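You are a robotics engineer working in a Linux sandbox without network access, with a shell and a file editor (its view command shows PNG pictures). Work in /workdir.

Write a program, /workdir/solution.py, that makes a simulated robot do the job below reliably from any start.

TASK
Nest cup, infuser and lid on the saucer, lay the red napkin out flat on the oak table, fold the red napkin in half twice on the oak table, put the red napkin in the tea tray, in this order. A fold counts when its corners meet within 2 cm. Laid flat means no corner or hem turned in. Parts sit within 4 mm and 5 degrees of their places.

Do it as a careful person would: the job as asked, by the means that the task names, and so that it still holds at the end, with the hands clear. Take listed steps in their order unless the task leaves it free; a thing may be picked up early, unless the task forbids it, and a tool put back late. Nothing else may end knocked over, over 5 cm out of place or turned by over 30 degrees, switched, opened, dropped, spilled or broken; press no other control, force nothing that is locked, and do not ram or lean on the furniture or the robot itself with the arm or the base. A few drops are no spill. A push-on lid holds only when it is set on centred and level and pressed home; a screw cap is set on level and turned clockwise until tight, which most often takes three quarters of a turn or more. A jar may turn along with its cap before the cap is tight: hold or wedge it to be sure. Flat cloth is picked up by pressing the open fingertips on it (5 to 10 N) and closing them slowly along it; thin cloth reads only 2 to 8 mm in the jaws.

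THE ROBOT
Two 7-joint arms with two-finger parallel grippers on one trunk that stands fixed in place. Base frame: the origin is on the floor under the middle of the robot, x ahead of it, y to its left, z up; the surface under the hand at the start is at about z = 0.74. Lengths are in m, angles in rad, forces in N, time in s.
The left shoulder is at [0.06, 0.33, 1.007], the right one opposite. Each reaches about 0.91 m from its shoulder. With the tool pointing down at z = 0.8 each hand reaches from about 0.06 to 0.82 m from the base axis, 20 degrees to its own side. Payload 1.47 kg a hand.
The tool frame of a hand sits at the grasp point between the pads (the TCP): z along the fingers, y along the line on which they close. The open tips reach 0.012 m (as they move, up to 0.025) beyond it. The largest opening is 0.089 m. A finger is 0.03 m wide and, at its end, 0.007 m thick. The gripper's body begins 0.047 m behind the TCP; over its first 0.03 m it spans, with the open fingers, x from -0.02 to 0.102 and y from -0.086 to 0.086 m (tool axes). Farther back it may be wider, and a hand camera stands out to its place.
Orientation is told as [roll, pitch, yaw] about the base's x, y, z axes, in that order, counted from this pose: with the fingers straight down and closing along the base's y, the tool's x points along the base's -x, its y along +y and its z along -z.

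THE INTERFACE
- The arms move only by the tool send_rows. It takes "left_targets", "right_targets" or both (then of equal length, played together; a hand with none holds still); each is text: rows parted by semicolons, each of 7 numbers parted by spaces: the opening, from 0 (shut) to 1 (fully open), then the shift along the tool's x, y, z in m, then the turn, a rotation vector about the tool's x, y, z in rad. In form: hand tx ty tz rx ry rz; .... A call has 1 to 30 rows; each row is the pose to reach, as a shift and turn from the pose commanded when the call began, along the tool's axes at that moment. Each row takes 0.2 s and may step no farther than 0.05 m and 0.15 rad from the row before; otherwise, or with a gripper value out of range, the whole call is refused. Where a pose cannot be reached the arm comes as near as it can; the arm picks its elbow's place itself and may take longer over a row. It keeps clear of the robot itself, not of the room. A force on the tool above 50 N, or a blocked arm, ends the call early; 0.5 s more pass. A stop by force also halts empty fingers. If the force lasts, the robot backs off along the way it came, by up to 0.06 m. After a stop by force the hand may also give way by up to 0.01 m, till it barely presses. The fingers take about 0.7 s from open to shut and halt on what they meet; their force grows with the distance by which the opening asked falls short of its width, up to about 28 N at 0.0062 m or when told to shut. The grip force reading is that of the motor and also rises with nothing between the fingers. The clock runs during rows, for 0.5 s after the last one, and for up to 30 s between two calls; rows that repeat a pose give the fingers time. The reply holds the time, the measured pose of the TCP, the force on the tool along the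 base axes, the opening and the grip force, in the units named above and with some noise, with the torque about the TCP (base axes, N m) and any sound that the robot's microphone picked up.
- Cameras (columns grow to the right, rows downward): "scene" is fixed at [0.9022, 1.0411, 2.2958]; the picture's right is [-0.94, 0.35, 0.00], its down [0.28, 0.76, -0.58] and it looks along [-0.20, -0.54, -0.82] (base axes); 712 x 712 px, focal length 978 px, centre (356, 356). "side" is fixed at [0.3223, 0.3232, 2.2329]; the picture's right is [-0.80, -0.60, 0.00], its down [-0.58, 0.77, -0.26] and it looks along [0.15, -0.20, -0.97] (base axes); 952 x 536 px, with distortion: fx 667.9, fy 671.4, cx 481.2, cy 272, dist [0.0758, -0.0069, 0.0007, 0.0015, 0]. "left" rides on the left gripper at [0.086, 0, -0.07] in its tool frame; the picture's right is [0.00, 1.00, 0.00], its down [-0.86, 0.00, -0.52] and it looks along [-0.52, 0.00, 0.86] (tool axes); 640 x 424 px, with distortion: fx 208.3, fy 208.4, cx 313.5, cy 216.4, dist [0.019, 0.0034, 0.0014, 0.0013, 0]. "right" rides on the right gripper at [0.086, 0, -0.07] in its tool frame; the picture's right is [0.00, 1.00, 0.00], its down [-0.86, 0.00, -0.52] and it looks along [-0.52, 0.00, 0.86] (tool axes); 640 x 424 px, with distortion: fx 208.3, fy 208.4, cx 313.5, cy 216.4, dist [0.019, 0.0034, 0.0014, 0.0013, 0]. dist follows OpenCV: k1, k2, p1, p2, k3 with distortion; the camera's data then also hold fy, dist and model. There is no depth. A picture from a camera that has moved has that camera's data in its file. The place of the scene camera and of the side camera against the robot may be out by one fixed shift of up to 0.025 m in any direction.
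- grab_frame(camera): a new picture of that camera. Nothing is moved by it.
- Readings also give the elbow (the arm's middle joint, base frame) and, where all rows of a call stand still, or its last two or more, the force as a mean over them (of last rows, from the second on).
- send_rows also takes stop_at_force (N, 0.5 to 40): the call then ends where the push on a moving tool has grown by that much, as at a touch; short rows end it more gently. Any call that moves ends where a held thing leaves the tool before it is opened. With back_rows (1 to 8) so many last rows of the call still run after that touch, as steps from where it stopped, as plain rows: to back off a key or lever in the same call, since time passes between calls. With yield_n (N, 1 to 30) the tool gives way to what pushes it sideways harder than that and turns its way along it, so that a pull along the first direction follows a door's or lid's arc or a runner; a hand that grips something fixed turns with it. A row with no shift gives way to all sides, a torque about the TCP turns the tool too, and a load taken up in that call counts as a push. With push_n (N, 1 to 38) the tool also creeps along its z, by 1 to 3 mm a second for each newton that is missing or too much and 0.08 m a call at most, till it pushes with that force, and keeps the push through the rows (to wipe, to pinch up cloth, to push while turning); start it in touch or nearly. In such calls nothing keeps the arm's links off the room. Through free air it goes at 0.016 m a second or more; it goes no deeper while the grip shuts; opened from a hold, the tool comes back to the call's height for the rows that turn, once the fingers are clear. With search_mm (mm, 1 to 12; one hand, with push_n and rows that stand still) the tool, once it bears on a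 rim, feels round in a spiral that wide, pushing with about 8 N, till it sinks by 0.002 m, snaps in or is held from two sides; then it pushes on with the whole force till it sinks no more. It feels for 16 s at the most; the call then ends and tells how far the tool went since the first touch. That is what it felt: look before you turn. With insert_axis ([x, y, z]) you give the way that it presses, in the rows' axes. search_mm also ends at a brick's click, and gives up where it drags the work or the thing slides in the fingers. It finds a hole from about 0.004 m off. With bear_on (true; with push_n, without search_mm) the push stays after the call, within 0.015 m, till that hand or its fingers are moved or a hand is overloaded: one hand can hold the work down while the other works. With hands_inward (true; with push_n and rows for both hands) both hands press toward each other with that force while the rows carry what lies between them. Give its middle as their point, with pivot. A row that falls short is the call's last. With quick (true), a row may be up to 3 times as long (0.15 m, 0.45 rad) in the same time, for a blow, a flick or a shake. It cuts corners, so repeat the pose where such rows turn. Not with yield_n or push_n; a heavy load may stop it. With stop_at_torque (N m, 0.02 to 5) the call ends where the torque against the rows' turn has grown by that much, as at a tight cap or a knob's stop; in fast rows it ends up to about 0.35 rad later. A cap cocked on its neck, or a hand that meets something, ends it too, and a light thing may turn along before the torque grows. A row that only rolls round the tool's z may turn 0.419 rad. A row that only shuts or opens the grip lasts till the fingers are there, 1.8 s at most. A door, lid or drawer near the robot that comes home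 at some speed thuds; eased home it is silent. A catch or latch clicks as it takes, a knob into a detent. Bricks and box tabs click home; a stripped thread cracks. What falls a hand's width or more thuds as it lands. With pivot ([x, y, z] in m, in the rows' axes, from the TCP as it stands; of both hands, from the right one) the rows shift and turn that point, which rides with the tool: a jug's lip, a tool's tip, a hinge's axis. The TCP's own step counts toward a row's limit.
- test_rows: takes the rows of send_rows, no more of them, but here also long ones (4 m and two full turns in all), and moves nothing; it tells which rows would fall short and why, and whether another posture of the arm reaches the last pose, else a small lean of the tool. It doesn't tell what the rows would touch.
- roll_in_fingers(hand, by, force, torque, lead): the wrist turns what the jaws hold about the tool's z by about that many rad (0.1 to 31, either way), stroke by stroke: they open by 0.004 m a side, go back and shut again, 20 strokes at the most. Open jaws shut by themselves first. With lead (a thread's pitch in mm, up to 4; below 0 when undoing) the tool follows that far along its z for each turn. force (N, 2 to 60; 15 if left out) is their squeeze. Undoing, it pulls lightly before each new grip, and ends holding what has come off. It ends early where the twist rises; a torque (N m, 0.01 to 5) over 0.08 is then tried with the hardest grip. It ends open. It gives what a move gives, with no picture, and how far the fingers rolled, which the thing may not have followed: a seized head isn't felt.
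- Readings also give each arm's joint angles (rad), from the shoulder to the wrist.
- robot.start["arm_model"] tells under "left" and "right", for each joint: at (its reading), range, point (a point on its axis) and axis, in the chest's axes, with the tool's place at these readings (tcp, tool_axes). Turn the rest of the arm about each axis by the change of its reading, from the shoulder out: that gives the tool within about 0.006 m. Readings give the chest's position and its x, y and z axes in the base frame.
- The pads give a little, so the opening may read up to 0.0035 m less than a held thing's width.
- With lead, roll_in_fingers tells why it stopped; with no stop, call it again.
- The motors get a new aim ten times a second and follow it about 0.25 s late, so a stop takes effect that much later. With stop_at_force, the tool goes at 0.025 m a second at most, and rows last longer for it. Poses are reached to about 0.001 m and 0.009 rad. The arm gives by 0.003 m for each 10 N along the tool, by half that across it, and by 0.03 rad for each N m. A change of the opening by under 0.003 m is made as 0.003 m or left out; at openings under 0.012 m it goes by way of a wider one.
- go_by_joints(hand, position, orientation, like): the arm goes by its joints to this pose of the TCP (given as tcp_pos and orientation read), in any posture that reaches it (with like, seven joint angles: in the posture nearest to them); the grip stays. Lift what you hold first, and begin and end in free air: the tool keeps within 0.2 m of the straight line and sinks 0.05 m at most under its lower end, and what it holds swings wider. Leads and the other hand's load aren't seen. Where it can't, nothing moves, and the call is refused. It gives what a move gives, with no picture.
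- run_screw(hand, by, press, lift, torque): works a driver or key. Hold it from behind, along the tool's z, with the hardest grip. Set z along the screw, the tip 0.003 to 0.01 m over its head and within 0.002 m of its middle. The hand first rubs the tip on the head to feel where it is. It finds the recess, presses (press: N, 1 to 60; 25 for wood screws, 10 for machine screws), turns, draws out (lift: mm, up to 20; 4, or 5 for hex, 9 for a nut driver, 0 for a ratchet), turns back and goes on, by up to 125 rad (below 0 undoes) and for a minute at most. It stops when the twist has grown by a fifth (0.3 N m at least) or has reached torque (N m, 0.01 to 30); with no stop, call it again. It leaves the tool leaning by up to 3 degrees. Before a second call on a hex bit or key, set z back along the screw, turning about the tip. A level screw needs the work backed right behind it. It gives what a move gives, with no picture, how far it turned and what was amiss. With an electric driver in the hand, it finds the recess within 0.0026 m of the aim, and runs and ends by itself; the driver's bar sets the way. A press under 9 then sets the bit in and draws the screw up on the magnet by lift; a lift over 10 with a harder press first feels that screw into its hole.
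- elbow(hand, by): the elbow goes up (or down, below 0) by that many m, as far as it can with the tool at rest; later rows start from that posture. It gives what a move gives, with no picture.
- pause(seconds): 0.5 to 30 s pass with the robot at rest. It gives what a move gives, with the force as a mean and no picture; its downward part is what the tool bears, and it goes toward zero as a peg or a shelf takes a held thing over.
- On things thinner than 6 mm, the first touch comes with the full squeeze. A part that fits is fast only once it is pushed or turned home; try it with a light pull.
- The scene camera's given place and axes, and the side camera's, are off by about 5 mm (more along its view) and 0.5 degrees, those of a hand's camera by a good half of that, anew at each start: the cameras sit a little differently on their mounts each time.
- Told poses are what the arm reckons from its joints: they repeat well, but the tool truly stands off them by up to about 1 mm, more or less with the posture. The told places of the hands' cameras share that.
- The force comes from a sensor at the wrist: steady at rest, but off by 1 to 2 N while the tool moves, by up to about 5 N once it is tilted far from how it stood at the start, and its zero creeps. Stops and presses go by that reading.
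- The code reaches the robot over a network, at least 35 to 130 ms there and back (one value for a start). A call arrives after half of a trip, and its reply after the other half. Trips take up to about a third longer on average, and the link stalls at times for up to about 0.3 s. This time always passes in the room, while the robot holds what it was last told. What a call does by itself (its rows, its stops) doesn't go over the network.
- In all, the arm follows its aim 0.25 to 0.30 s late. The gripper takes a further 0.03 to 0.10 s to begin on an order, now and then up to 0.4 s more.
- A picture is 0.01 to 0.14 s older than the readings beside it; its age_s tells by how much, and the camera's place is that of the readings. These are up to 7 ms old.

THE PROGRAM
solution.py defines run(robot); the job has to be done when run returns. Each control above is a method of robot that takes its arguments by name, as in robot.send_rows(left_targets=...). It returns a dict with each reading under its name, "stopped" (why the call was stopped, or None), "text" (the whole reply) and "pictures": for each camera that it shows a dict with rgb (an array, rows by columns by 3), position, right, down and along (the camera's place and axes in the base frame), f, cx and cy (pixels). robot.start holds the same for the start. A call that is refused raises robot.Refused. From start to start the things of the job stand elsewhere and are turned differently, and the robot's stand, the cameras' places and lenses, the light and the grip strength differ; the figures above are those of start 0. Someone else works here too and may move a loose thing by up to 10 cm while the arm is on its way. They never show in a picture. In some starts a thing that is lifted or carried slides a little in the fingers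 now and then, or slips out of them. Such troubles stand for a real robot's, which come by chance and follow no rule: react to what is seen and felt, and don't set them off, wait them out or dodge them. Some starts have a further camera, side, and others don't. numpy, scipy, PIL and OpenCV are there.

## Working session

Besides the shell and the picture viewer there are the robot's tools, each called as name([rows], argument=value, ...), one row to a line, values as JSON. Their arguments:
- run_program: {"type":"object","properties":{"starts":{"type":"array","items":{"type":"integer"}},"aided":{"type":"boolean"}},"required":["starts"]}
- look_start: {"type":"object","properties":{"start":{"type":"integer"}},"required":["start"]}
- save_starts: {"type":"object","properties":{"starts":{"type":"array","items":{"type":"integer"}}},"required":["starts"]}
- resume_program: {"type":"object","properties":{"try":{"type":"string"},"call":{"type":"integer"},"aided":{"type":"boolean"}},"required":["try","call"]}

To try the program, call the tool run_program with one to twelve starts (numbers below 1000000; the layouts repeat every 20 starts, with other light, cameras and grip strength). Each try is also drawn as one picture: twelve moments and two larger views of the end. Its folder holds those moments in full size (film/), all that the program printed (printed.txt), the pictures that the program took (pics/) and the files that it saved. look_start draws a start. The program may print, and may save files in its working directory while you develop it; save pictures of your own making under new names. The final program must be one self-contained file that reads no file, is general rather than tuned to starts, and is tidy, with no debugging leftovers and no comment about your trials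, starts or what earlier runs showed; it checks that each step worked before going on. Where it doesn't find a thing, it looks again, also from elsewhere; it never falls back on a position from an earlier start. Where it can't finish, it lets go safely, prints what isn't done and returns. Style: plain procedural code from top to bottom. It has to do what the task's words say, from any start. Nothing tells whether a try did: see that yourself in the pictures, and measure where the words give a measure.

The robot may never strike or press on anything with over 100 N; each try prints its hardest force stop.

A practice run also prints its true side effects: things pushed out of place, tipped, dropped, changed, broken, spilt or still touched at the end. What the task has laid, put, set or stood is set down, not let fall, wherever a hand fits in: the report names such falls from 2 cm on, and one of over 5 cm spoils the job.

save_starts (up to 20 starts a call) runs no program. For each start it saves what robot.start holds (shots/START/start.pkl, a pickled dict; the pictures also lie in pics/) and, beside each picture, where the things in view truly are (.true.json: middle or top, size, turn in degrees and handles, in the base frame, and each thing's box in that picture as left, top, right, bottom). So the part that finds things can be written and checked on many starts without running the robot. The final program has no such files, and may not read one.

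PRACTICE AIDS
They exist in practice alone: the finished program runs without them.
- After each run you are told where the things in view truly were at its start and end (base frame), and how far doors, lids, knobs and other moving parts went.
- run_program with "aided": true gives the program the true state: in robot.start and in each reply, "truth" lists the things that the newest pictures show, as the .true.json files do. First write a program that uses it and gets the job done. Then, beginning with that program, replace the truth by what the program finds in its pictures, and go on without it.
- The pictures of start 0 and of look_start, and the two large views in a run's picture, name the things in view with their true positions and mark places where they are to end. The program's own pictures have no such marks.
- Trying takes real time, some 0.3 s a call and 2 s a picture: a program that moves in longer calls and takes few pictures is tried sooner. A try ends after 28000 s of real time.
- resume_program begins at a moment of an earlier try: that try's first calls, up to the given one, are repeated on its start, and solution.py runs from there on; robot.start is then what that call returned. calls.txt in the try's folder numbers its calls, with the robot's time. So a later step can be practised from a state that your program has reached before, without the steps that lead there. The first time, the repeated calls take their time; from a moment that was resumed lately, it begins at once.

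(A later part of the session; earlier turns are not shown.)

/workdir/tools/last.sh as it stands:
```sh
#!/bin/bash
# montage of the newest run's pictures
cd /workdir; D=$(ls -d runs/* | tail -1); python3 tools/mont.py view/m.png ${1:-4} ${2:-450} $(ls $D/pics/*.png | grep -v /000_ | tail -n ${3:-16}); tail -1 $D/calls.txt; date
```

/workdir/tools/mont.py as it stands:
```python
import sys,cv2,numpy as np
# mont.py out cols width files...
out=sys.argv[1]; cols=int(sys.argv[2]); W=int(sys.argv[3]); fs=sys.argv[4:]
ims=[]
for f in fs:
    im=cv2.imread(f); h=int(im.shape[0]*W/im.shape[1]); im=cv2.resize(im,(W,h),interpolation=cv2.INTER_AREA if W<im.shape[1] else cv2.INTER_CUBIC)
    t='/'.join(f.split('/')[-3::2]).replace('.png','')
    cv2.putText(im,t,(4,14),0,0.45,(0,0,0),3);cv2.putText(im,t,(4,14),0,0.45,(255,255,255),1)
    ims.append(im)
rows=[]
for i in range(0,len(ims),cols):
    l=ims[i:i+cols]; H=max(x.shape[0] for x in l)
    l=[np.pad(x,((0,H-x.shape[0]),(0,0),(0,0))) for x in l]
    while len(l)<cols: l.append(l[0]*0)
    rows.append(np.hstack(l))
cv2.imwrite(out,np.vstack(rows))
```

resume_program(try="023_start0", call=124, aided=true)

```text
start 0: the program ran to its end; ended at 224 s after 20 calls; force stops 0; side effects: none; picture: runs/029_start0/film.png
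truly, at the start (base frame, m): green cup middle [0.584, -0.339, 0.783], turned -108.0 degrees; steel infuser middle [0.48, -0.305, 0.777], turned -108.0 degrees; green lid middle [0.563, -0.227, 0.761], turned -108.0 degrees; red napkin middle [0.708, 0.429, 0.758], its own corners [[0.748, 0.464, 0.741], [0.803, 0.397, 0.744], [0.682, 0.284, 0.741], [0.596, 0.501, 0.741]], 32% lying open; oak table top [0.674, -0.085, 0.74], turned 90.0 degrees; tea tray top [0.538, -0.303, 0.746], turned 72.0 degrees; tea tray middle [0.538, -0.303, 0.751], turned 72.0 degrees; saucer middle [0.49, -0.453, 0.752], turned -108.0 degrees
truly, at the end (base frame, m): green cup middle [0.584, -0.339, 0.783], turned -108.0 degrees; steel infuser middle [0.48, -0.305, 0.777], turned -108.0 degrees; green lid middle [0.563, -0.227, 0.761], turned -108.0 degrees; red napkin middle [0.439, 0.283, 0.742], its own corners [[0.365, 0.451, 0.741], [0.361, 0.118, 0.741], [0.361, 0.121, 0.742], [0.364, 0.441, 0.742]], 48% lying open; oak table top [0.674, -0.085, 0.74], turned 90.0 degrees; tea tray top [0.538, -0.303, 0.746], turned 72.0 degrees; tea tray middle [0.538, -0.303, 0.751], turned 72.0 degrees; saucer middle [0.49, -0.453, 0.752], turned -108.0 degrees
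   NAP  [[0.364, 0.453, 0.741], [0.362, 0.116, 0.741], [0.36, 0.12, 0.742], [0.362, 0.444, 0.741]] 0.49 0.758 [0.439, 0.283, 0.742] {}
touch (exp z 0.7655) left t 202.8 real 8 [0.4435 0.4421 0.7658] [0.004, -0.004, -3.135] F [-0.3 -0.1  0.6] gap 0.0396 0.2 stopped in row 5 (left hand): the force on the tool changed by as much as was asked; the c
pinched left t 205.7 real 19 [0.4449 0.4247 0.7663] [0.0, 0.003, -3.14] F [-0.6  1.7  7.1] gap 0.0 0.9 
   NAP  [[0.369, 0.449, 0.741], [0.361, 0.118, 0.741], [0.36, 0.121, 0.742], [0.368, 0.441, 0.743]] 0.48 0.761 [0.439, 0.282, 0.742] {}
[[5.0, -4.0, 0.0], [-1.0, 2.0, 0.0], [0.0, 1.0, 0.0], [6.0, -3.0, 2.0]]
up left t 206.9 real 25 [0.4429 0.4107 0.8132] [0.002, -0.003, -3.14] F [-0.1  0.1 -0.1] gap 0.0 0.0 stopped in row 3 (left hand): the held thing left the tool; the commanded pose is now the 
   NAP  [[0.365, 0.451, 0.741], [0.361, 0.118, 0.741], [0.361, 0.121, 0.742], [0.364, 0.441, 0.742]] 0.48 0.76 [0.439, 0.283, 0.742] {}
   NAP  [[0.365, 0.451, 0.741], [0.361, 0.118, 0.741], [0.361, 0.121, 0.742], [0.364, 0.441, 0.742]] 0.48 0.76 [0.439, 0.283, 0.742] {}
end left t 216.4 real 36 [0.4447 0.0988 0.7722] [0.002, -0.005, -3.14] F [ 0.1 -0.2 -0.3] gap 0.0 0.1 
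   NAP  [[0.365, 0.451, 0.741], [0.361, 0.118, 0.741], [0.361, 0.121, 0.742], [0.364, 0.441, 0.742]] 0.48 0.76 [0.439, 0.283, 0.742] {}
   NAP  [[0.365, 0.451, 0.741], [0.361, 0.118, 0.741], [0.361, 0.121, 0.742], [0.364, 0.441, 0.742]] 0.48 0.76 [0.439, 0.283, 0.742] {}
jump left took 2.0 [0.185, -0.117, 0.014, 2.375, 0.002, 0.881, 0.201] [0.077, 0.3261, 1.304] [ 0.0006 -0.0009  0.0005] None
   NAP  [[0.365, 0.451, 0.741], [0.361, 0.118, 0.741], [0.361, 0.121, 0.742], [0.364, 0.441, 0.742]] 0.48 0.76 [0.439, 0.283, 0.742] {}
```

```bash
cd /workdir; tools/last.sh 4 480 8
```

```text
144 224.4 s grab_frame
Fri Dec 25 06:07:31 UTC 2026
```

View /workdir/view/m.png

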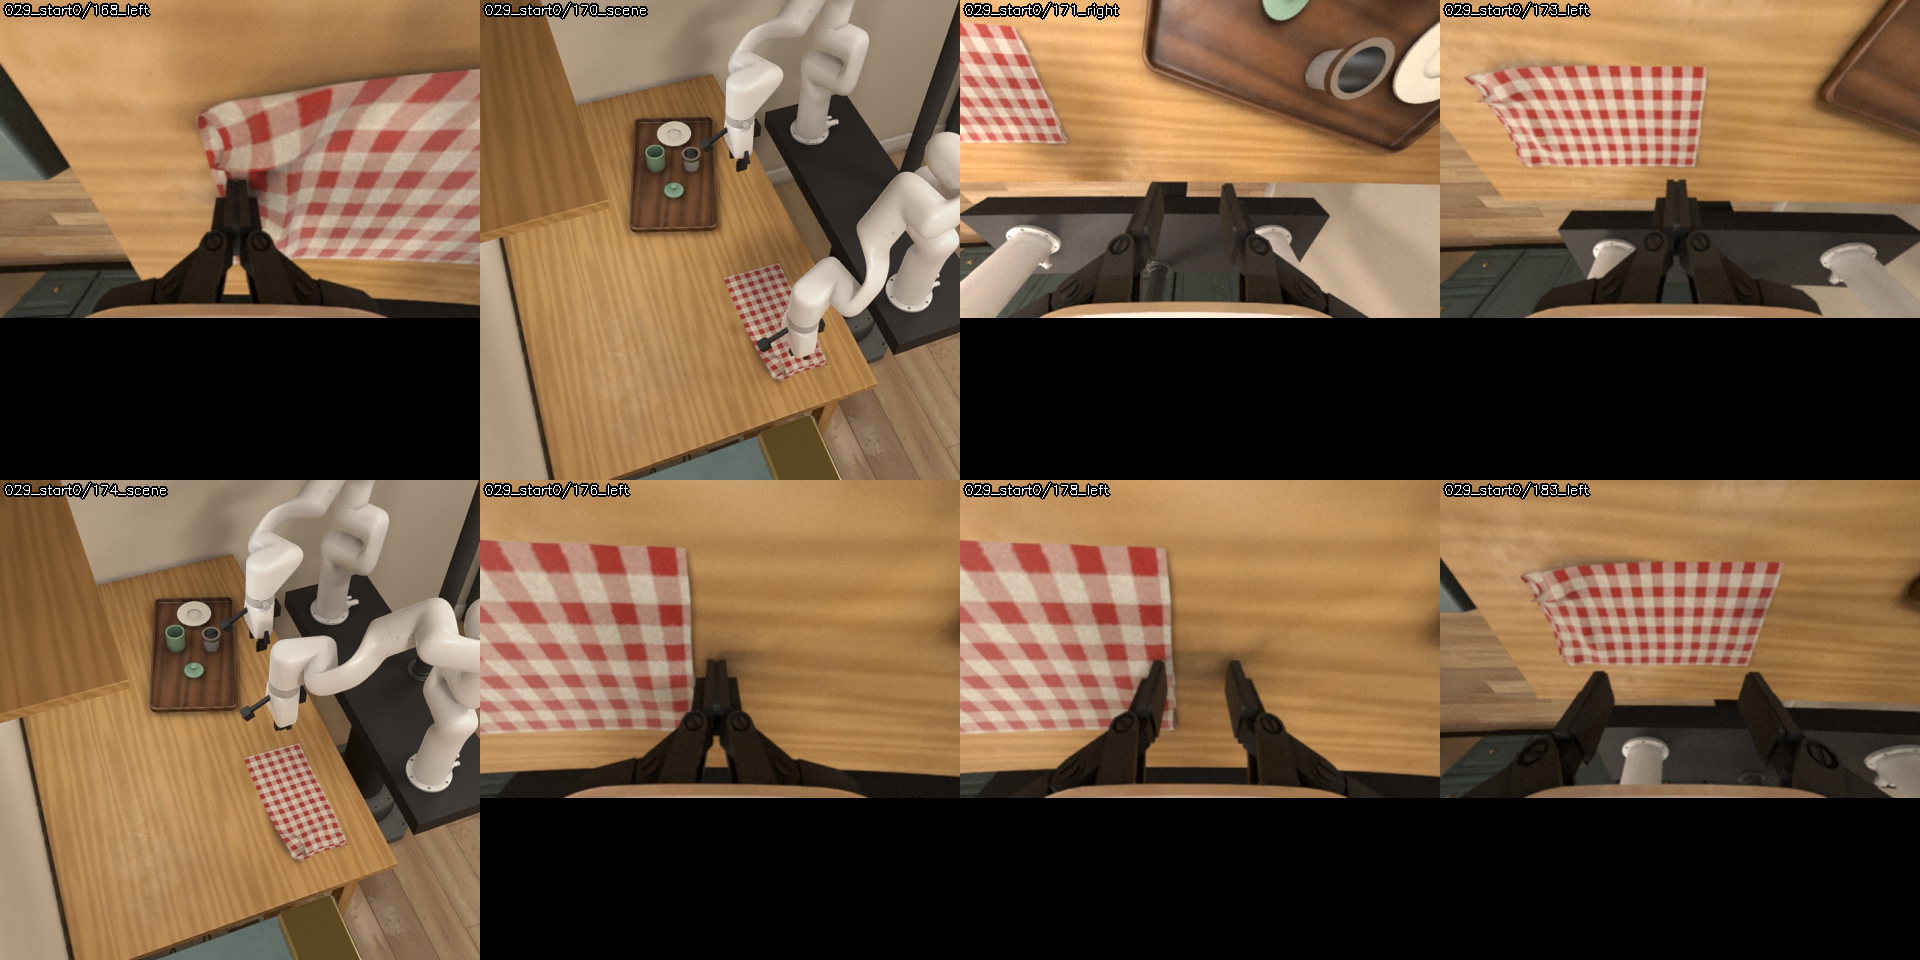

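```bash
cd /workdir && ls && cat src/base.py src/cam.py && cat exp/util.py
```

```text
__pycache__
exp
pics
runs
shots
solution.py
src
start0
tools
view
import time
import numpy as np
import cv2
from scipy.spatial.transform import Rotation as Rot

DOWN = np.diag([-1.0, 1.0, -1.0])
GAP = 0.089
S = {}

def rot(yaw=0.0, pitch=0.0, roll=0.0):
    """Tool axes: fingers down, leaned by roll and pitch, then turned by yaw."""
    return Rot.from_euler('xyz', [roll, pitch, yaw]).as_matrix() @ DOWN

def note(r):
    S['r'] = r
    return r

def pos(h):
    return np.array(S['r'][h + '_tcp_pos'], float)

def axes(h):
    return Rot.from_euler('xyz', S['r'][h + '_orientation']).as_matrix() @ DOWN

def gap(h):
    return S['r'][h + '_finger_gap']

def force(h):
    return np.array(S['r'][h + '_wrist_force'], float)

def begin(robot):
    S['robot'] = robot
    note(robot.start)
    S['open'] = {h: (0.0 if gap(h) < 0.012 else min(1.0, gap(h) / GAP)) for h in ('left', 'right')}

def rows_text(h, poses):
    p0, R0 = pos(h), axes(h)
    out = []
    for p, R, g in poses:
        t = R0.T @ (np.asarray(p) - p0)
        w = Rot.from_matrix(R0.T @ R).as_rotvec()
        out.append(' '.join('%.5f' % v for v in [g, *t, *w]))
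    return '; '.join(out)

def play(paths, **kw):
    n = max(len(v) for v in paths.values())
    paths = {h: v + [v[-1]] * (n - len(v)) for h, v in paths.items()}
    for i in range(0, n, 30):
        args = {h + '_targets': rows_text(h, v[i:i + 30]) for h, v in paths.items()}
        r = note(S['robot'].send_rows(**args, **kw))
        for h, v in paths.items():
            S['open'][h] = v[i:i + 30][-1][2]
        if r['stopped']:
            break
    return r

def line(p0, R0, p1, R1, g, step=0.04, turn=0.13, n=None):
    w = Rot.from_matrix(R0.T @ R1).as_rotvec()
    p0, p1 = np.asarray(p0, float), np.asarray(p1, float)
    if n is None:
        n = int(max(1, np.ceil(np.linalg.norm(p1 - p0) / step), np.ceil(np.linalg.norm(w) / turn)))
    return [(p0 + (p1 - p0) * k / n, R0 @ Rot.from_rotvec(w * k / n).as_matrix(), g) for k in range(1, n + 1)]

def route(h, *ways, g=None, step=0.04, hold=0):
    p, R = pos(h), axes(h)
    g = S['open'][h] if g is None else g
    out = []
    for w in ways:
        p1, R1 = (w if isinstance(w, tuple) else (w, R))
        out += line(p, R, p1, R1, g, step)
        p, R = np.asarray(p1, float), R1
    return out + [out[-1]] * hold

def move(h, *ways, g=None, step=0.04, hold=0, **kw):
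    return play({h: route(h, *ways, g=g, step=step, hold=hold)}, **kw)

def grip(h, g, n=1):
    return play({h: [(pos(h), axes(h), g)] * n})

def shot(cam):
    r = S['robot'].grab_frame(camera=cam)
    return r['pictures'][cam]

def project(pic, pts):
    """Pixels of points given in the base frame, and their depth."""
    d = np.asarray(pts, float) - pic['position']
    z = d @ pic['along']
    zs = np.maximum(z, 1e-3)
    x, y = d @ pic['right'] / zs, d @ pic['down'] / zs
    k1, k2, p1, p2, k3 = pic.get('dist', np.zeros(5))
    r2 = np.minimum(x * x + y * y, 9.0)
    k = 1 + r2 * (k1 + r2 * (k2 + r2 * k3))
    u = (x * k + 2 * p1 * x * y + p2 * (r2 + 2 * x * x)) * pic['f'] + pic['cx']
    v = (y * k + p1 * (r2 + 2 * y * y) + 2 * p2 * x * y) * pic.get('fy', pic['f']) + pic['cy']
    return np.stack([u, v], -1), z

def topview(pic, x0, y0, nx, ny, res, z):
    X, Y = np.meshgrid(x0 + res * np.arange(nx), y0 + res * np.arange(ny), indexing='ij')
    uv, d = project(pic, np.stack([X, Y, np.full_like(X, z)], -1))
    uv = uv.astype(np.float32)
    uv[d < 0.01] = -10
    return cv2.remap(pic['rgb'], uv[..., 0], uv[..., 1], cv2.INTER_LINEAR)
T0 = time.time()
np.set_printoptions(precision=4, suppress=True, linewidth=200)
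def nap(cam='scene', tag=''):
    r = S['robot'].grab_frame(camera=cam)
    for t in r.get('truth', []):
        if 'napkin' in t['name']:
            print('   NAP', tag, t.get('own_corners'), t.get('lies_open'), t.get('top_z'), t.get('centre'), {k: v for k, v in t.items() if k not in ('own_corners', 'lies_open', 'top_z', 'centre', 'name', 'corners', 'box')})
            return t
def st(tag, h):
    r = S['r']
    print(tag, h, 't', r['time'], 'real %.0f' % (time.time() - T0), pos(h), r[h + '_orientation'], 'F', force(h), 'gap', gap(h), r[h + '_gripper_force'], (r['stopped'] or '')[:90])
def frame(z, y):
    z = np.array(z, float); z /= np.linalg.norm(z)
    y = np.array(y, float); y -= z * (y @ z); y /= np.linalg.norm(y)
    return np.column_stack([np.cross(y, z), y, z])
def both(l, r, step=0.04, hold=0, **kw):
    ways = {'left': l, 'right': r}
    out = {h: [] for h in ways}
    cur = {h: (pos(h), axes(h)) for h in ways}
    for i in range(len(l)):
        tg = {h: (w[i] if isinstance(w[i], tuple) else (w[i], cur[h][1])) for h, w in ways.items()}
        n = max(len(line(*cur[h], *tg[h], 0, step)) for h in ways)
        for h in ways:
            out[h] += line(*cur[h], *tg[h], S['open'][h], n=n)
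            cur[h] = (np.array(tg[h][0], float), tg[h][1])
    for h in ways: out[h] += [out[h][-1]] * hold
    return play(out, **kw)
def pinch(h, xy, R, g=0.45, push=7):
    move(h, (np.array([xy[0], xy[1], 0.80]), R), g=g)
    move(h, np.array([xy[0], xy[1], 0.775]))
    move(h, np.array([xy[0], xy[1], 0.75]), step=0.004, stop_at_force=3)
    st('touch', h)
    p, R = pos(h), axes(h)
    play({h: [(p, R, g)] * 3 + [(p, R, a) for a in np.linspace(g, 0, 10)[1:]] + [(p, R, 0)] * 1}, push_n=push)
    st('pinched', h)
A = np.array
def yaw_for(h, ang):
    """yaw equal to ang modulo pi inside the hand's range"""
    lo = -0.15 if h == 'left' else -np.pi + 0.15
    return (ang - lo) % np.pi + lo
def turn_to(h, p, yaw, **kw):
    cur = S['r'][h + '_orientation'][2]
    if h == 'left' and cur < -1: cur += 2 * np.pi
    if h == 'right' and cur > 1: cur -= 2 * np.pi
    p0 = pos(h)
    move(h, ((p0 + p) / 2, rot((cur + yaw) / 2)), (p, rot(yaw)), **kw)
def lean(yaw, d, t):
    """tool turned by yaw, its fingers then leaned by t toward the direction d (angle)"""
    return Rot.from_rotvec(A([np.sin(d), -np.cos(d), 0]) * t).as_matrix() @ rot(yaw)
def rel(t, h):
    return np.round(A(t['own_corners']) - pos(h), 3).tolist()
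def tip_off(R, half=0.009):
    """vector from the TCP to the lowest edge of the shut finger tips"""
    s = -np.sign(R[2, 0]) if abs(R[2, 0]) > 0.05 else 0.0
    return R @ A([s * half, 0, 0.0255])
def pinch2(h, xy, R, g=0.4, push=7):
    P = A([xy[0], xy[1], 0.74]) - tip_off(R)
    move(h, (P + [0, 0, 0.04], R), g=g)
    move(h, P + [0, 0, 0.010])
    move(h, P - [0, 0, 0.012], step=0.004, stop_at_force=3)
    st('touch (exp z %.4f)' % P[2], h)
    p, R = pos(h), axes(h)
    play({h: [(p, R, g)] * 3 + [(p, R, a) for a in np.linspace(g, 0, 10)[1:]] + [(p, R, 0)] * 1}, push_n=push)
    st('pinched', h)
def wrap(a): return (a + np.pi) % (2 * np.pi) - np.pi
def jump(h, p, R):
    sg = 1 if h == 'right' else -1
    w = np.asarray(p) - 0.247 * R[:, 2]
    d = np.arctan2(sg * w[1] + 0.33, w[0] - 0.06)
    z = R[:, 2]; ax = np.cross(z, [0, 0, -1.0]); n = np.linalg.norm(ax)
    U = Rot.from_rotvec(ax / max(n, 1e-9) * np.arctan2(n, -z[2])).as_matrix() @ R
    yaw = np.arctan2(-U[1, 0], -U[0, 0])
    like = [d, 0.3, 0, 1.7, 0, 1.2, wrap(d + np.pi - sg * yaw)]
    t0 = S['r']['time']
    r = note(S['robot'].go_by_joints(hand=h, position=[float(v) for v in p], orientation=[float(v) for v in Rot.from_matrix(R @ DOWN).as_euler('xyz')], like=[float(v) for v in like]))
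    print('jump', h, 'took %.1f' % (r['time'] - t0), r[h + '_joint angles'], r[h + '_elbow'], pos(h) - p, r['stopped'])
    return r
_play = play
def play(paths, **kw):
    r = _play(paths, **kw)
    for k in r:
        if 'out of reach' in k or 'short' in k: print('!!', k, r[k])
    return r
def ud(a): return A([np.cos(a), np.sin(a), 0.0])
def corners(t): return A(t['own_corners'])
def open_slow(hs, g=0.5):
    play({h: [(pos(h), axes(h), a) for a in np.linspace(0.1, g, 5)] for h in hs})
def look(x=0.58, y=0.30, z=1.02, tag=''):
    jump('left', A([x, y, z]), rot(np.pi)); grip('left', 1.0)
    return nap('left', tag)
def pinchN(spec, g=0.4, push=7, n=9):
    """spec: {h: (xy, R, slide)}; slide = shift of the tool while it shuts"""
    P = {h: A([v[0][0], v[0][1], 0.74]) - tip_off(v[1]) for h, v in spec.items()}
    play({h: route(h, (P[h] + [0, 0, 0.04], spec[h][1]), P[h] + [0, 0, 0.010], g=g) for h in spec})
    for h in spec:
        move(h, P[h] - [0, 0, 0.012], step=0.004, stop_at_force=3)
        st('touch (exp z %.4f)' % P[h][2], h)
    for h in spec:
        p, R = pos(h), axes(h); sl = A(spec[h][2], float)
        play({h: [(p, R, g)] * 3 + [(p + sl * (1 - a / g), R, a) for a in np.linspace(g, 0.1, int(round((g - 0.1) / 0.06)) + 1)[1:]] + [(p + sl, R, 0)] * 2}, push_n=push)
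        st('pinched', h)
def slerp(R0, R1, s): return R0 @ Rot.from_rotvec(Rot.from_matrix(R0.T @ R1).as_rotvec() * s).as_matrix()
def arc(h, tip1, R1, height, n=24, zend=0.006):
    """rows that carry the finger tips over an arc to tip1 (xy)"""
    R0 = axes(h); t0 = pos(h) + R0[:, 2] * 0.0255
    t1 = A([tip1[0], tip1[1], 0.74 + zend + 0.009 * abs(R1[2, 0]) + 0.007 * abs(R1[2, 1])])
    out = []
    for s in np.linspace(0, 1, n + 1)[1:]:
        a = s * np.pi; u = (1 - np.cos(a)) / 2
        R = slerp(R0, R1, s)
        out.append((t0 + (t1 - t0) * u + [0, 0, height * np.sin(a)] - R[:, 2] * 0.0255, R, 0.0))
    return out
def tip(h): return pos(h) + axes(h)[:, 2] * 0.0255
def tips(l, r, Rl, Rr, **kw):
    return both([(A(p) - Rl[:, 2] * 0.0255, Rl) for p in l], [(A(p) - Rr[:, 2] * 0.0255, Rr) for p in r], **kw)
def tipway(ways, step=0.025, hold=0, **kw):
    """ways: list of ((tipL, RL), (tipR, RR))"""
    return both([(A(l[0]) - l[1][:, 2] * 0.0255, l[1]) for l, r in ways], [(A(r[0]) - r[1][:, 2] * 0.0255, r[1]) for l, r in ways], step=step, hold=hold, **kw)
def P3(p, z): return A([p[0], p[1], z])
def pinchB(spec, g=0.4, push=7, steps=None):
    """both hands at once; xy is the place of the lowest edge of the tips (their middle if upright)"""
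    P = {}
    for h, (xy, R) in spec.items():
        s = -np.sign(R[2, 0]) if abs(R[2, 0]) > 0.05 else 0.0
        P[h] = A([xy[0], xy[1], 0.74]) - R @ A([s * 0.014, 0, 0.0255])
    play({h: route(h, (P[h] + [0, 0, 0.04], spec[h][1]), P[h] + [0, 0, 0.008], g=g) for h in spec})
    for h in spec:
        move(h, P[h] - [0, 0, 0.012], step=0.004, stop_at_force=2)
        st('touch (exp z %.4f)' % P[h][2], h)
    gs = [g] * 4 + list(np.linspace(g, 0.1, int(round((g - 0.1) / 0.06)) + 1)[1:]) + [0, 0]
    play({h: [(pos(h), axes(h), a) for a in gs] for h in spec}, push_n=push)
    for h in spec: st('pinched', h)
def edge_pinch(h, p, inward, R, inner=0.026, g=0.45, push=7):
    pinchN({h: (A(p) + inward * (inner - g * GAP / 2), R, inward * (g * GAP / 2 - 0.001))}, g=g, push=push)
```

```bash
cd /workdir && cat exp/f8.py exp/g2.py exp/g3.py exp/g4.py; cat tools/*.sh tools/mont.py tools/pl.py; ls runs; cat shots/0/pics/000_scene.true.json
```

```text
def run(robot):
    begin(robot)
    C = corners(nap('left'))
    g = 0.4
    xl = (C[3] + C[0]) / 2 + [0, -0.017, 0]; xr = (C[2] + C[1]) / 2 + [0, 0.017, 0]
    Rl = rot(-np.pi / 2); Rr = rot(-np.pi / 2)
    jump('left', A([xl[0], xl[1], 0.84]), Rl)
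    jump('right', A([xr[0], xr[1], 0.84]), Rr)
    pinchN({'left': (xl, Rl, [0, 0, 0]), 'right': (xr, Rr, [0, 0, 0])}, g=g)
    C = corners(nap('left')); shot('right')
    w = np.linalg.norm(tip('left') - tip('right')); print('w', w)
    yr = 0.14; yl = yr + w
    def go(ps, **kw): tips([[x, yl, z] for x, z in ps], [[x, yr, z] for x, z in ps], Rl, Rr, **kw)
    go([(0.45, 0.80), (0.44, 0.92), (0.30, 0.92)], step=0.025, hold=4)
    st('up', 'left'); st('up', 'right'); nap('scene')
    go([(0.33, 0.90), (0.47, 0.78), (0.51, 0.748)], step=0.02)
    st('end', 'left'); st('end', 'right'); nap('left'); shot('right')
    open_slow(('left', 'right'), 0.5); nap('left'); shot('right')
    both([pos('left') + [0, 0, 0.07]], [pos('right') + [0.0, 0, 0.07]])
    jump('right', A([0.40, -0.12, 0.95]), rot(np.pi))
    look(0.46, 0.28, 0.93)
def run(robot):
    begin(robot)
    C = corners(nap('left'))
    g = 0.4; dl = 0.004
    xl = (C[3] + C[0]) / 2 + [-dl, -0.017, 0]; xr = (C[2] + C[1]) / 2 + [-dl, 0.017, 0]
    Rl = rot(-np.pi / 2); Rr = rot(-np.pi / 2)
    jump('left', A([xl[0], xl[1], 0.84]), Rl)
    jump('right', A([xr[0], xr[1], 0.84]), Rr)
    pinchN({'left': (xl, Rl, [0, 0, 0]), 'right': (xr, Rr, [0, 0, 0])}, g=g)
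    C = corners(nap('left'))
    w = np.linalg.norm(tip('left') - tip('right')); print('w', w)
    m0 = (tip('left') + tip('right')) / 2
    def pose(m, z, a, roll):
        a = np.radians(a); e = ud(a)
        return ((P3(m + e * w / 2, z), rot(a - np.pi)), (P3(m - e * w / 2, z), lean(a - np.pi, a + np.pi / 2, roll)))
    a = 20; d = ud(np.radians(a - 90)); end = A([0.47, 0.29, 0]) + 0.075 * d
    tipway([pose(m0, 0.80, 90, 0), pose(m0, 0.925, 90, 0), pose(A([0.44, 0.30, 0]), 0.925, 65, 0.4), pose(A([0.43, 0.34, 0]), 0.925, 42, 0.7), pose(end - 0.21 * d, 0.92, a, 0.9)], hold=4)
    st('up', 'left'); st('up', 'right'); nap('scene')
    tipway([pose(end - 0.18 * d, 0.90, a, 0.85), pose(end - 0.04 * d, 0.78, a, 0.45), pose(end, 0.748, a, 0.3)], step=0.02)
    st('end', 'left'); st('end', 'right'); nap('scene')
    open_slow(('left', 'right'), 0.3)
    both([pos('left') + [0, 0, 0.07]], [pos('right') + [0.0, 0, 0.07]])
    jump('right', A([0.40, -0.12, 0.95]), rot(np.pi))
    look(0.48, 0.30, 0.93)
def run(robot):
    begin(robot)
    C = corners(nap('left'))
    e = C[0] - C[1]; a = np.arctan2(e[1], e[0]); e = ud(a); n = ud(a + np.pi / 2)
    mo = (C[0] + C[1]) / 2
    xl = mo - 0.003 * n; xr = mo - 0.157 * n
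    Rl = lean(a + np.pi / 2, a - np.pi / 2, 0.6); Rr = lean(a - np.pi / 2, a + np.pi / 2, 0.6)
    jump('left', P3(xl + 0.03 * n, 0.84), Rl)
    jump('right', P3(xr - 0.03 * n, 0.84), Rr)
    shot('left'); shot('right')
    pinchB({'left': (xl, Rl), 'right': (xr, Rr)}, g=0.4, push=8)
    D = corners(nap('left')); shot('right'); print(np.round((D - C) * 1000).tolist())
    l0, r0 = tip('left'), tip('right')
    def pose(s, z): return ((l0 + s * e + [0, 0, z], Rl), (r0 + s * e + [0, 0, z], Rr))
    tipway([pose(0, 0.05), pose(0, 0.18), pose(0.05, 0.18)], hold=3)
    st('up', 'left'); st('up', 'right'); nap('scene')
    tipway([pose(0.02, 0.16), pose(-0.11, 0.04), pose(-0.15, 0.008)], step=0.02)
    nap('scene')
    open_slow(('left', 'right'), 0.4)
    both([pos('left') + [0, 0, 0.07]], [pos('right') + [0.0, 0, 0.07]])
    jump('right', A([0.40, -0.12, 0.95]), rot(np.pi))
    look(0.42, 0.26, 0.90)
def run(robot):
    begin(robot)
    C = corners(nap('left')); h = 'left'
    R = rot(np.pi)
    move(h, A([0.443, 0.44, 0.84]))
    edge_pinch(h, A([0.443, 0.448, 0]), A([0, -1.0, 0]), R)
    D = corners(nap('left')); print(np.round((D - C) * 1000).tolist())
    x = pos(h)[0]
    def go(ps, **kw): move(h, *[A([x, y, z + 0.0255]) for y, z in ps], **kw)
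    go([(0.41, 0.80), (0.37, 0.95), (0.38, 1.075)], step=0.025, hold=4)
    st('up', h); nap('scene'); shot('right')
    go([(0.35, 1.05), (0.16, 0.91)], step=0.025)
    C = corners(nap('left')); shot('scene')
    t = (C[1] + C[2]) / 2
    go([(0.22, 0.87), (t[1] - 0.05, 0.79), (t[1] - 0.022, 0.747)], step=0.02)
    st('end', h); nap('left')
    open_slow((h,), 0.5); nap('left')
    move(h, pos(h) + [0, 0, 0.07])
    look(0.46, 0.25, 0.90)
#!/bin/bash
# montage of the newest run's pictures
cd /workdir; D=$(ls -d runs/* | tail -1); python3 tools/mont.py view/m.png ${1:-4} ${2:-450} $(ls $D/pics/*.png | grep -v /000_ | tail -n ${3:-16}); tail -1 $D/calls.txt; date
#!/bin/bash
cd /workdir; cat "$@" > solution.py; python3 -m py_compile solution.py && echo built
import sys,cv2,numpy as np
# mont.py out cols width files...
out=sys.argv[1]; cols=int(sys.argv[2]); W=int(sys.argv[3]); fs=sys.argv[4:]
ims=[]
for f in fs:
    im=cv2.imread(f); h=int(im.shape[0]*W/im.shape[1]); im=cv2.resize(im,(W,h),interpolation=cv2.INTER_AREA if W<im.shape[1] else cv2.INTER_CUBIC)
    t='/'.join(f.split('/')[-3::2]).replace('.png','')
    cv2.putText(im,t,(4,14),0,0.45,(0,0,0),3);cv2.putText(im,t,(4,14),0,0.45,(255,255,255),1)
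    ims.append(im)
rows=[]
for i in range(0,len(ims),cols):
    l=ims[i:i+cols]; H=max(x.shape[0] for x in l)
    l=[np.pad(x,((0,H-x.shape[0]),(0,0),(0,0))) for x in l]
    while len(l)<cols: l.append(l[0]*0)
    rows.append(np.hstack(l))
cv2.imwrite(out,np.vstack(rows))
import json,cv2,numpy as np
def load(f):
    p=json.load(open(f.replace('.png','.json')))
    p={k:(np.array(v,float) if isinstance(v,list) else v) for k,v in p.items()}
    p['rgb']=cv2.imread(f)[:,:,::-1].copy()
    return p
002_start0
003_start0
004_start0
005_start0
006_start0
007_start0
008_start0
009_start0
010_start0
011_start0
012_start0
013_start0
014_start0
015_start0
016_start0
017_start0
018_start0
019_start0
020_start0
021_start0
022_start0
023_start0
024_start0
025_start0
026_start0
027_start0
028_start0
029_start0
{"time_s": 0.0, "things": [{"name": "green cup", "centre": [0.584, -0.339, 0.783], "size": [0.057, 0.057, 0.075], "yaw": -108.0, "tilt": 0, "foot_top_z": [0.746, 0.821], "box": [245, 215, 275, 256]}, {"name": "steel infuser", "centre": [0.48, -0.305, 0.777], "size": [0.057, 0.057, 0.063], "yaw": -108.0, "tilt": 0, "foot_top_z": [0.746, 0.809], "box": [299, 217, 327, 255]}, {"name": "green lid", "centre": [0.563, -0.227, 0.761], "size": [0.058, 0.058, 0.031], "yaw": -108.0, "tilt": 0, "foot_top_z": [0.746, 0.777], "box": [273, 271, 302, 294]}, {"name": "red napkin", "centre": [0.708, 0.429, 0.758], "corners": [[0.563, 0.443, 0.745], [0.682, 0.284, 0.741], [0.813, 0.451, 0.752], [0.737, 0.511, 0.741]], "top_z": 0.795, "own_corners": [[0.748, 0.464, 0.741], [0.803, 0.397, 0.744], [0.682, 0.284, 0.741], [0.596, 0.501, 0.741]], "lies_open": 0.32, "box": [264, 515, 409, 645]}, {"name": "oak table", "top": [0.674, -0.085, 0.74], "size": [1.24, 0.81], "yaw": 90.0}, {"name": "tea tray",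 "top": [0.538, -0.303, 0.746], "size": [0.446, 0.246], "yaw": 72.0}, {"name": "tea tray", "centre": [0.538, -0.303, 0.751], "size": [0.46, 0.26, 0.022], "yaw": 72.0, "tilt": 0, "foot_top_z": [0.74, 0.762], "box": [221, 173, 351, 345]}, {"name": "saucer", "centre": [0.49, -0.453, 0.752], "size": [0.11, 0.11, 0.012], "yaw": -108.0, "tilt": 0, "foot_top_z": [0.746, 0.758], "box": [263, 180, 313, 217]}]}
```

View /workdir/start0/pics/000_scene.png

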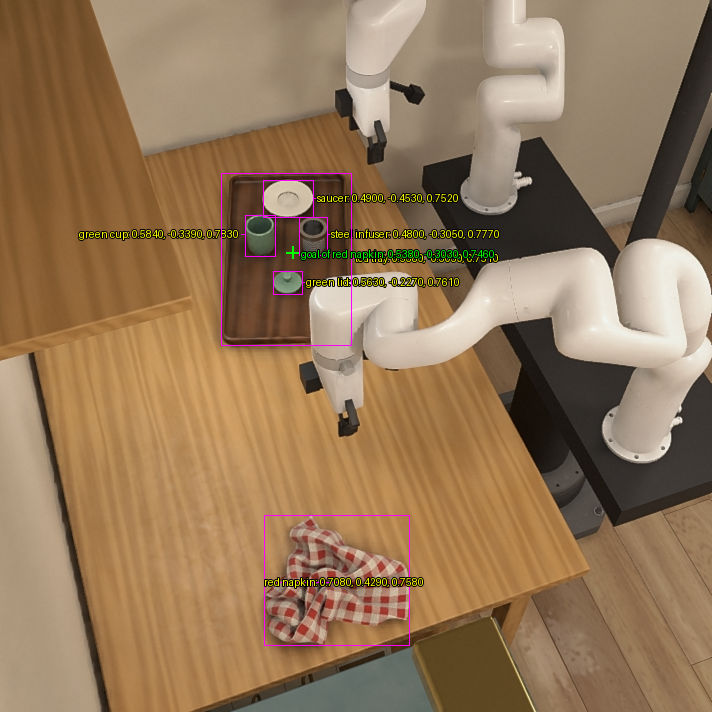

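```bash
cd /workdir && ls runs/023_start0 runs/023_start0/pics | head -60; tail -5 runs/023_start0/calls.txt; cat runs/023_start0/printed.txt | tail -30
```

```text
runs/023_start0:
calls.txt
film
film.png
pics
printed.txt
solution.py

runs/023_start0/pics:
134_left.json
134_left.png
135_left.json
135_left.png
144_left.json
144_left.png
145_right.json
145_right.png
148_scene.json
148_scene.png
150_left.json
150_left.png
151_right.json
151_right.png
153_left.json
153_left.png
154_right.json
154_right.png
160_left.json
160_left.png
120 191.8 s send_rows
121 194.1 s go_by_joints
122 196.3 s go_by_joints
123 197.5 s send_rows
124 197.6 s grab_frame
   NAP  [[0.604, 0.475, 0.747], [0.625, 0.142, 0.741], [0.294, 0.139, 0.741], [0.293, 0.455, 0.741]] 0.95 0.755 [0.454, 0.301, 0.742] {}
jump left took 2.3 [-0.152, -0.002, -0.145, 2.449, 0.005, 0.698, 1.276] [0.11, 0.345, 1.3] [-0.0004  0.0002 -0.0004] None
jump right took 2.2 [0.873, 0.674, 0.016, 1.459, -0.01, 1.011, -0.681] [0.2031, -0.158, 1.2031] [-0.0003  0.0008 -0.0002] None
touch (exp z 0.7655) left t 170.5 real 6 [0.4491 0.4478 0.7661] [0.002, 0.005, -1.573] F [-0.1  0.   0.3] gap 0.0361 0.1 stopped in row 5 (left hand): the force on the tool changed by as much as was asked; the c
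touch (exp z 0.7655) right t 172.0 real 9 [0.4597 0.1575 0.766 ] [-0.002, 0.0, -1.573] F [-0.3 -0.1  0.8] gap 0.0361 0.2 stopped in row 5 (right hand): the force on the tool changed by as much as was asked; the 
pinched left t 175.1 real 15 [0.4506 0.4476 0.7662] [0.005, 0.0, -1.573] F [-1.7 -1.   8.1] gap 0.0021 17.8 
pinched right t 179.0 real 23 [0.46   0.1594 0.7658] [0.007, 0.007, -1.569] F [-0.7  0.4  6.8] gap 0.0021 16.6 
   NAP  [[0.598, 0.477, 0.744], [0.61, 0.142, 0.741], [0.312, 0.134, 0.741], [0.304, 0.465, 0.741]] 0.89 0.757 [0.455, 0.303, 0.742] {}
w 0.2881711648241021
up left t 183.6 real 35 [0.2993 0.4274 0.9425] [-0.002, 0.003, -1.573] F [ 0.2 -0.1 -0.4] gap 0.0021 17.6 
up right t 183.6 real 35 [0.3012 0.1402 0.9419] [-0.007, -0.009, -1.569] F [-0.1  0.2  0.4] gap 0.0021 17.0 
   NAP  [[0.29, 0.453, 0.769], [0.3, 0.118, 0.768], [0.299, 0.119, 0.767], [0.288, 0.439, 0.772]] 0.09 0.932 [0.302, 0.283, 0.843] {}
end left t 187.5 real 50 [0.5098 0.4289 0.7724] [-0.005, 0.003, -1.566] F [-0.2  0.  -0.1] gap 0.0021 18.2 
end right t 187.5 real 50 [0.5093 0.1386 0.7733] [-0.005, 0.0, -1.578] F [-0.4  0.   0.2] gap 0.0021 16.7 
   NAP  [[0.364, 0.453, 0.741], [0.362, 0.116, 0.741], [0.361, 0.12, 0.742], [0.363, 0.445, 0.741]] 0.48 0.764 [0.439, 0.283, 0.742] {}
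   NAP  [[0.364, 0.453, 0.741], [0.362, 0.116, 0.741], [0.36, 0.12, 0.742], [0.362, 0.445, 0.741]] 0.48 0.758 [0.438, 0.283, 0.742] {}
jump right took 2.3 [0.565, -0.213, -0.012, 2.32, 0.002, 1.037, 0.552] [0.0509, -0.3361, 1.304] [-0.0004  0.0006  0.    ] None
jump left took 2.2 [0.07, -0.18, 0.054, 2.344, 0.009, 0.972, 0.113] [0.059, 0.3269, 1.3052] [ 0.0004 -0.0005  0.0006] None
   NAP  [[0.364, 0.453, 0.741], [0.362, 0.116, 0.741], [0.36, 0.12, 0.742], [0.362, 0.444, 0.741]] 0.49 0.758 [0.439, 0.283, 0.742] {}
```

```bash
cd /workdir && for r in 024 026 028 029 017 020; do echo == $r; grep -E "touch|pinched" runs/${r}_start0/printed.txt | cut -c1-150; done
```

```text
== 024
touch (exp z 0.7655) left t 201.6 real 70 [0.443  0.2837 0.766 ] [0.002, -0.005, -3.142] F [0.1 0.3 0.7] gap 0.0396 0.1 stopped in row 5 (left hand): 
pinched left t 206.1 real 82 [0.4443 0.2831 0.7661] [-0.002, -0.002, -3.138] F [0.1 1.2 7.7] gap 0.0021 18.7 
== 026
touch (exp z 0.7655) left t 202.1 real 9 [0.4443 0.2839 0.7659] [0.003, 0.0, -3.136] F [-0.1  0.2  0.4] gap 0.0396 0.0 stopped in row 5 (left hand): t
pinched left t 210.8 real 42 [0.4467 0.2833 0.7661] [0.005, 0.007, -3.135] F [-1.4  0.5 13.9] gap 0.0021 11.8 
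== 028
touch (exp z 0.7690) left t 213.2 real 112 [0.4428 0.3535 0.7707] [-0.009, 0.601, 1.932] F [-0.3  0.4  0.6] gap 0.0352 0.0 stopped in row 3 (left hand
touch (exp z 0.7690) right t 214.6 real 116 [0.4991 0.2037 0.77  ] [0.0, 0.602, -1.208] F [1.4 0.5 3.6] gap 0.0357 0.1 stopped in row 4 (right hand): 
pinched left t 218.5 real 129 [0.4449 0.3518 0.7704] [-0.014, 0.606, 1.927] F [-1.2  0.1  9.2] gap 0.0021 16.4 
pinched right t 218.5 real 129 [0.4976 0.208  0.77  ] [0.005, 0.608, -1.202] F [ 0.1 -0.2  9. ] gap 0.0023 23.2 
== 029
touch (exp z 0.7655) left t 202.8 real 8 [0.4435 0.4421 0.7658] [0.004, -0.004, -3.135] F [-0.3 -0.1  0.6] gap 0.0396 0.2 stopped in row 5 (left hand)
pinched left t 205.7 real 19 [0.4449 0.4247 0.7663] [0.0, 0.003, -3.14] F [-0.6  1.7  7.1] gap 0.0 0.9 
== 017
touch (exp z 0.7655) left t 173.1 real 9 [0.3013 0.4371 0.7655] [0.003, 0.0, -1.573] F [-0.5 -0.2  4.3] gap 0.0361 0.0 stopped in row 5 (left hand): t
touch (exp z 0.7655) right t 174.8 real 12 [0.3023 0.1584 0.7658] [0.002, 0.002, -1.571] F [-0.4  0.   0.8] gap 0.0361 0.1 stopped in row 5 (right han
pinched left t 178.0 real 19 [0.3179 0.4374 0.7657] [0.007, 0.002, -1.576] F [-2.5  0.5  8.5] gap 0.0021 12.3 
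pinched right t 181.2 real 27 [0.318  0.1592 0.7657] [0.002, 0.007, -1.571] F [-1.8 -0.1  7.8] gap 0.0016 4.5 
== 020
touch (exp z 0.7655) left t 171.5 real 8 [0.2975 0.4517 0.7659] [0.0, -0.002, -2.355] F [-0.2  0.3  1.4] gap 0.0361 0.1 stopped in row 5 (left hand): 
touch (exp z 0.7655) right t 173.1 real 10 [0.3041 0.1492 0.7658] [0.002, 0.0, -0.791] F [-0.6  0.1  1.1] gap 0.0361 0.0 stopped in row 5 (right hand)
pinched left t 175.8 real 16 [0.3103 0.4404 0.7658] [-0.004, 0.002, -2.351] F [-1.5  1.2  8.3] gap 0.0016 15.1 
pinched right t 178.4 real 22 [0.3154 0.1618 0.7659] [0.009, 0.0, -0.79] F [-1.8 -1.2  6.8] gap 0.0016 15.6 
```

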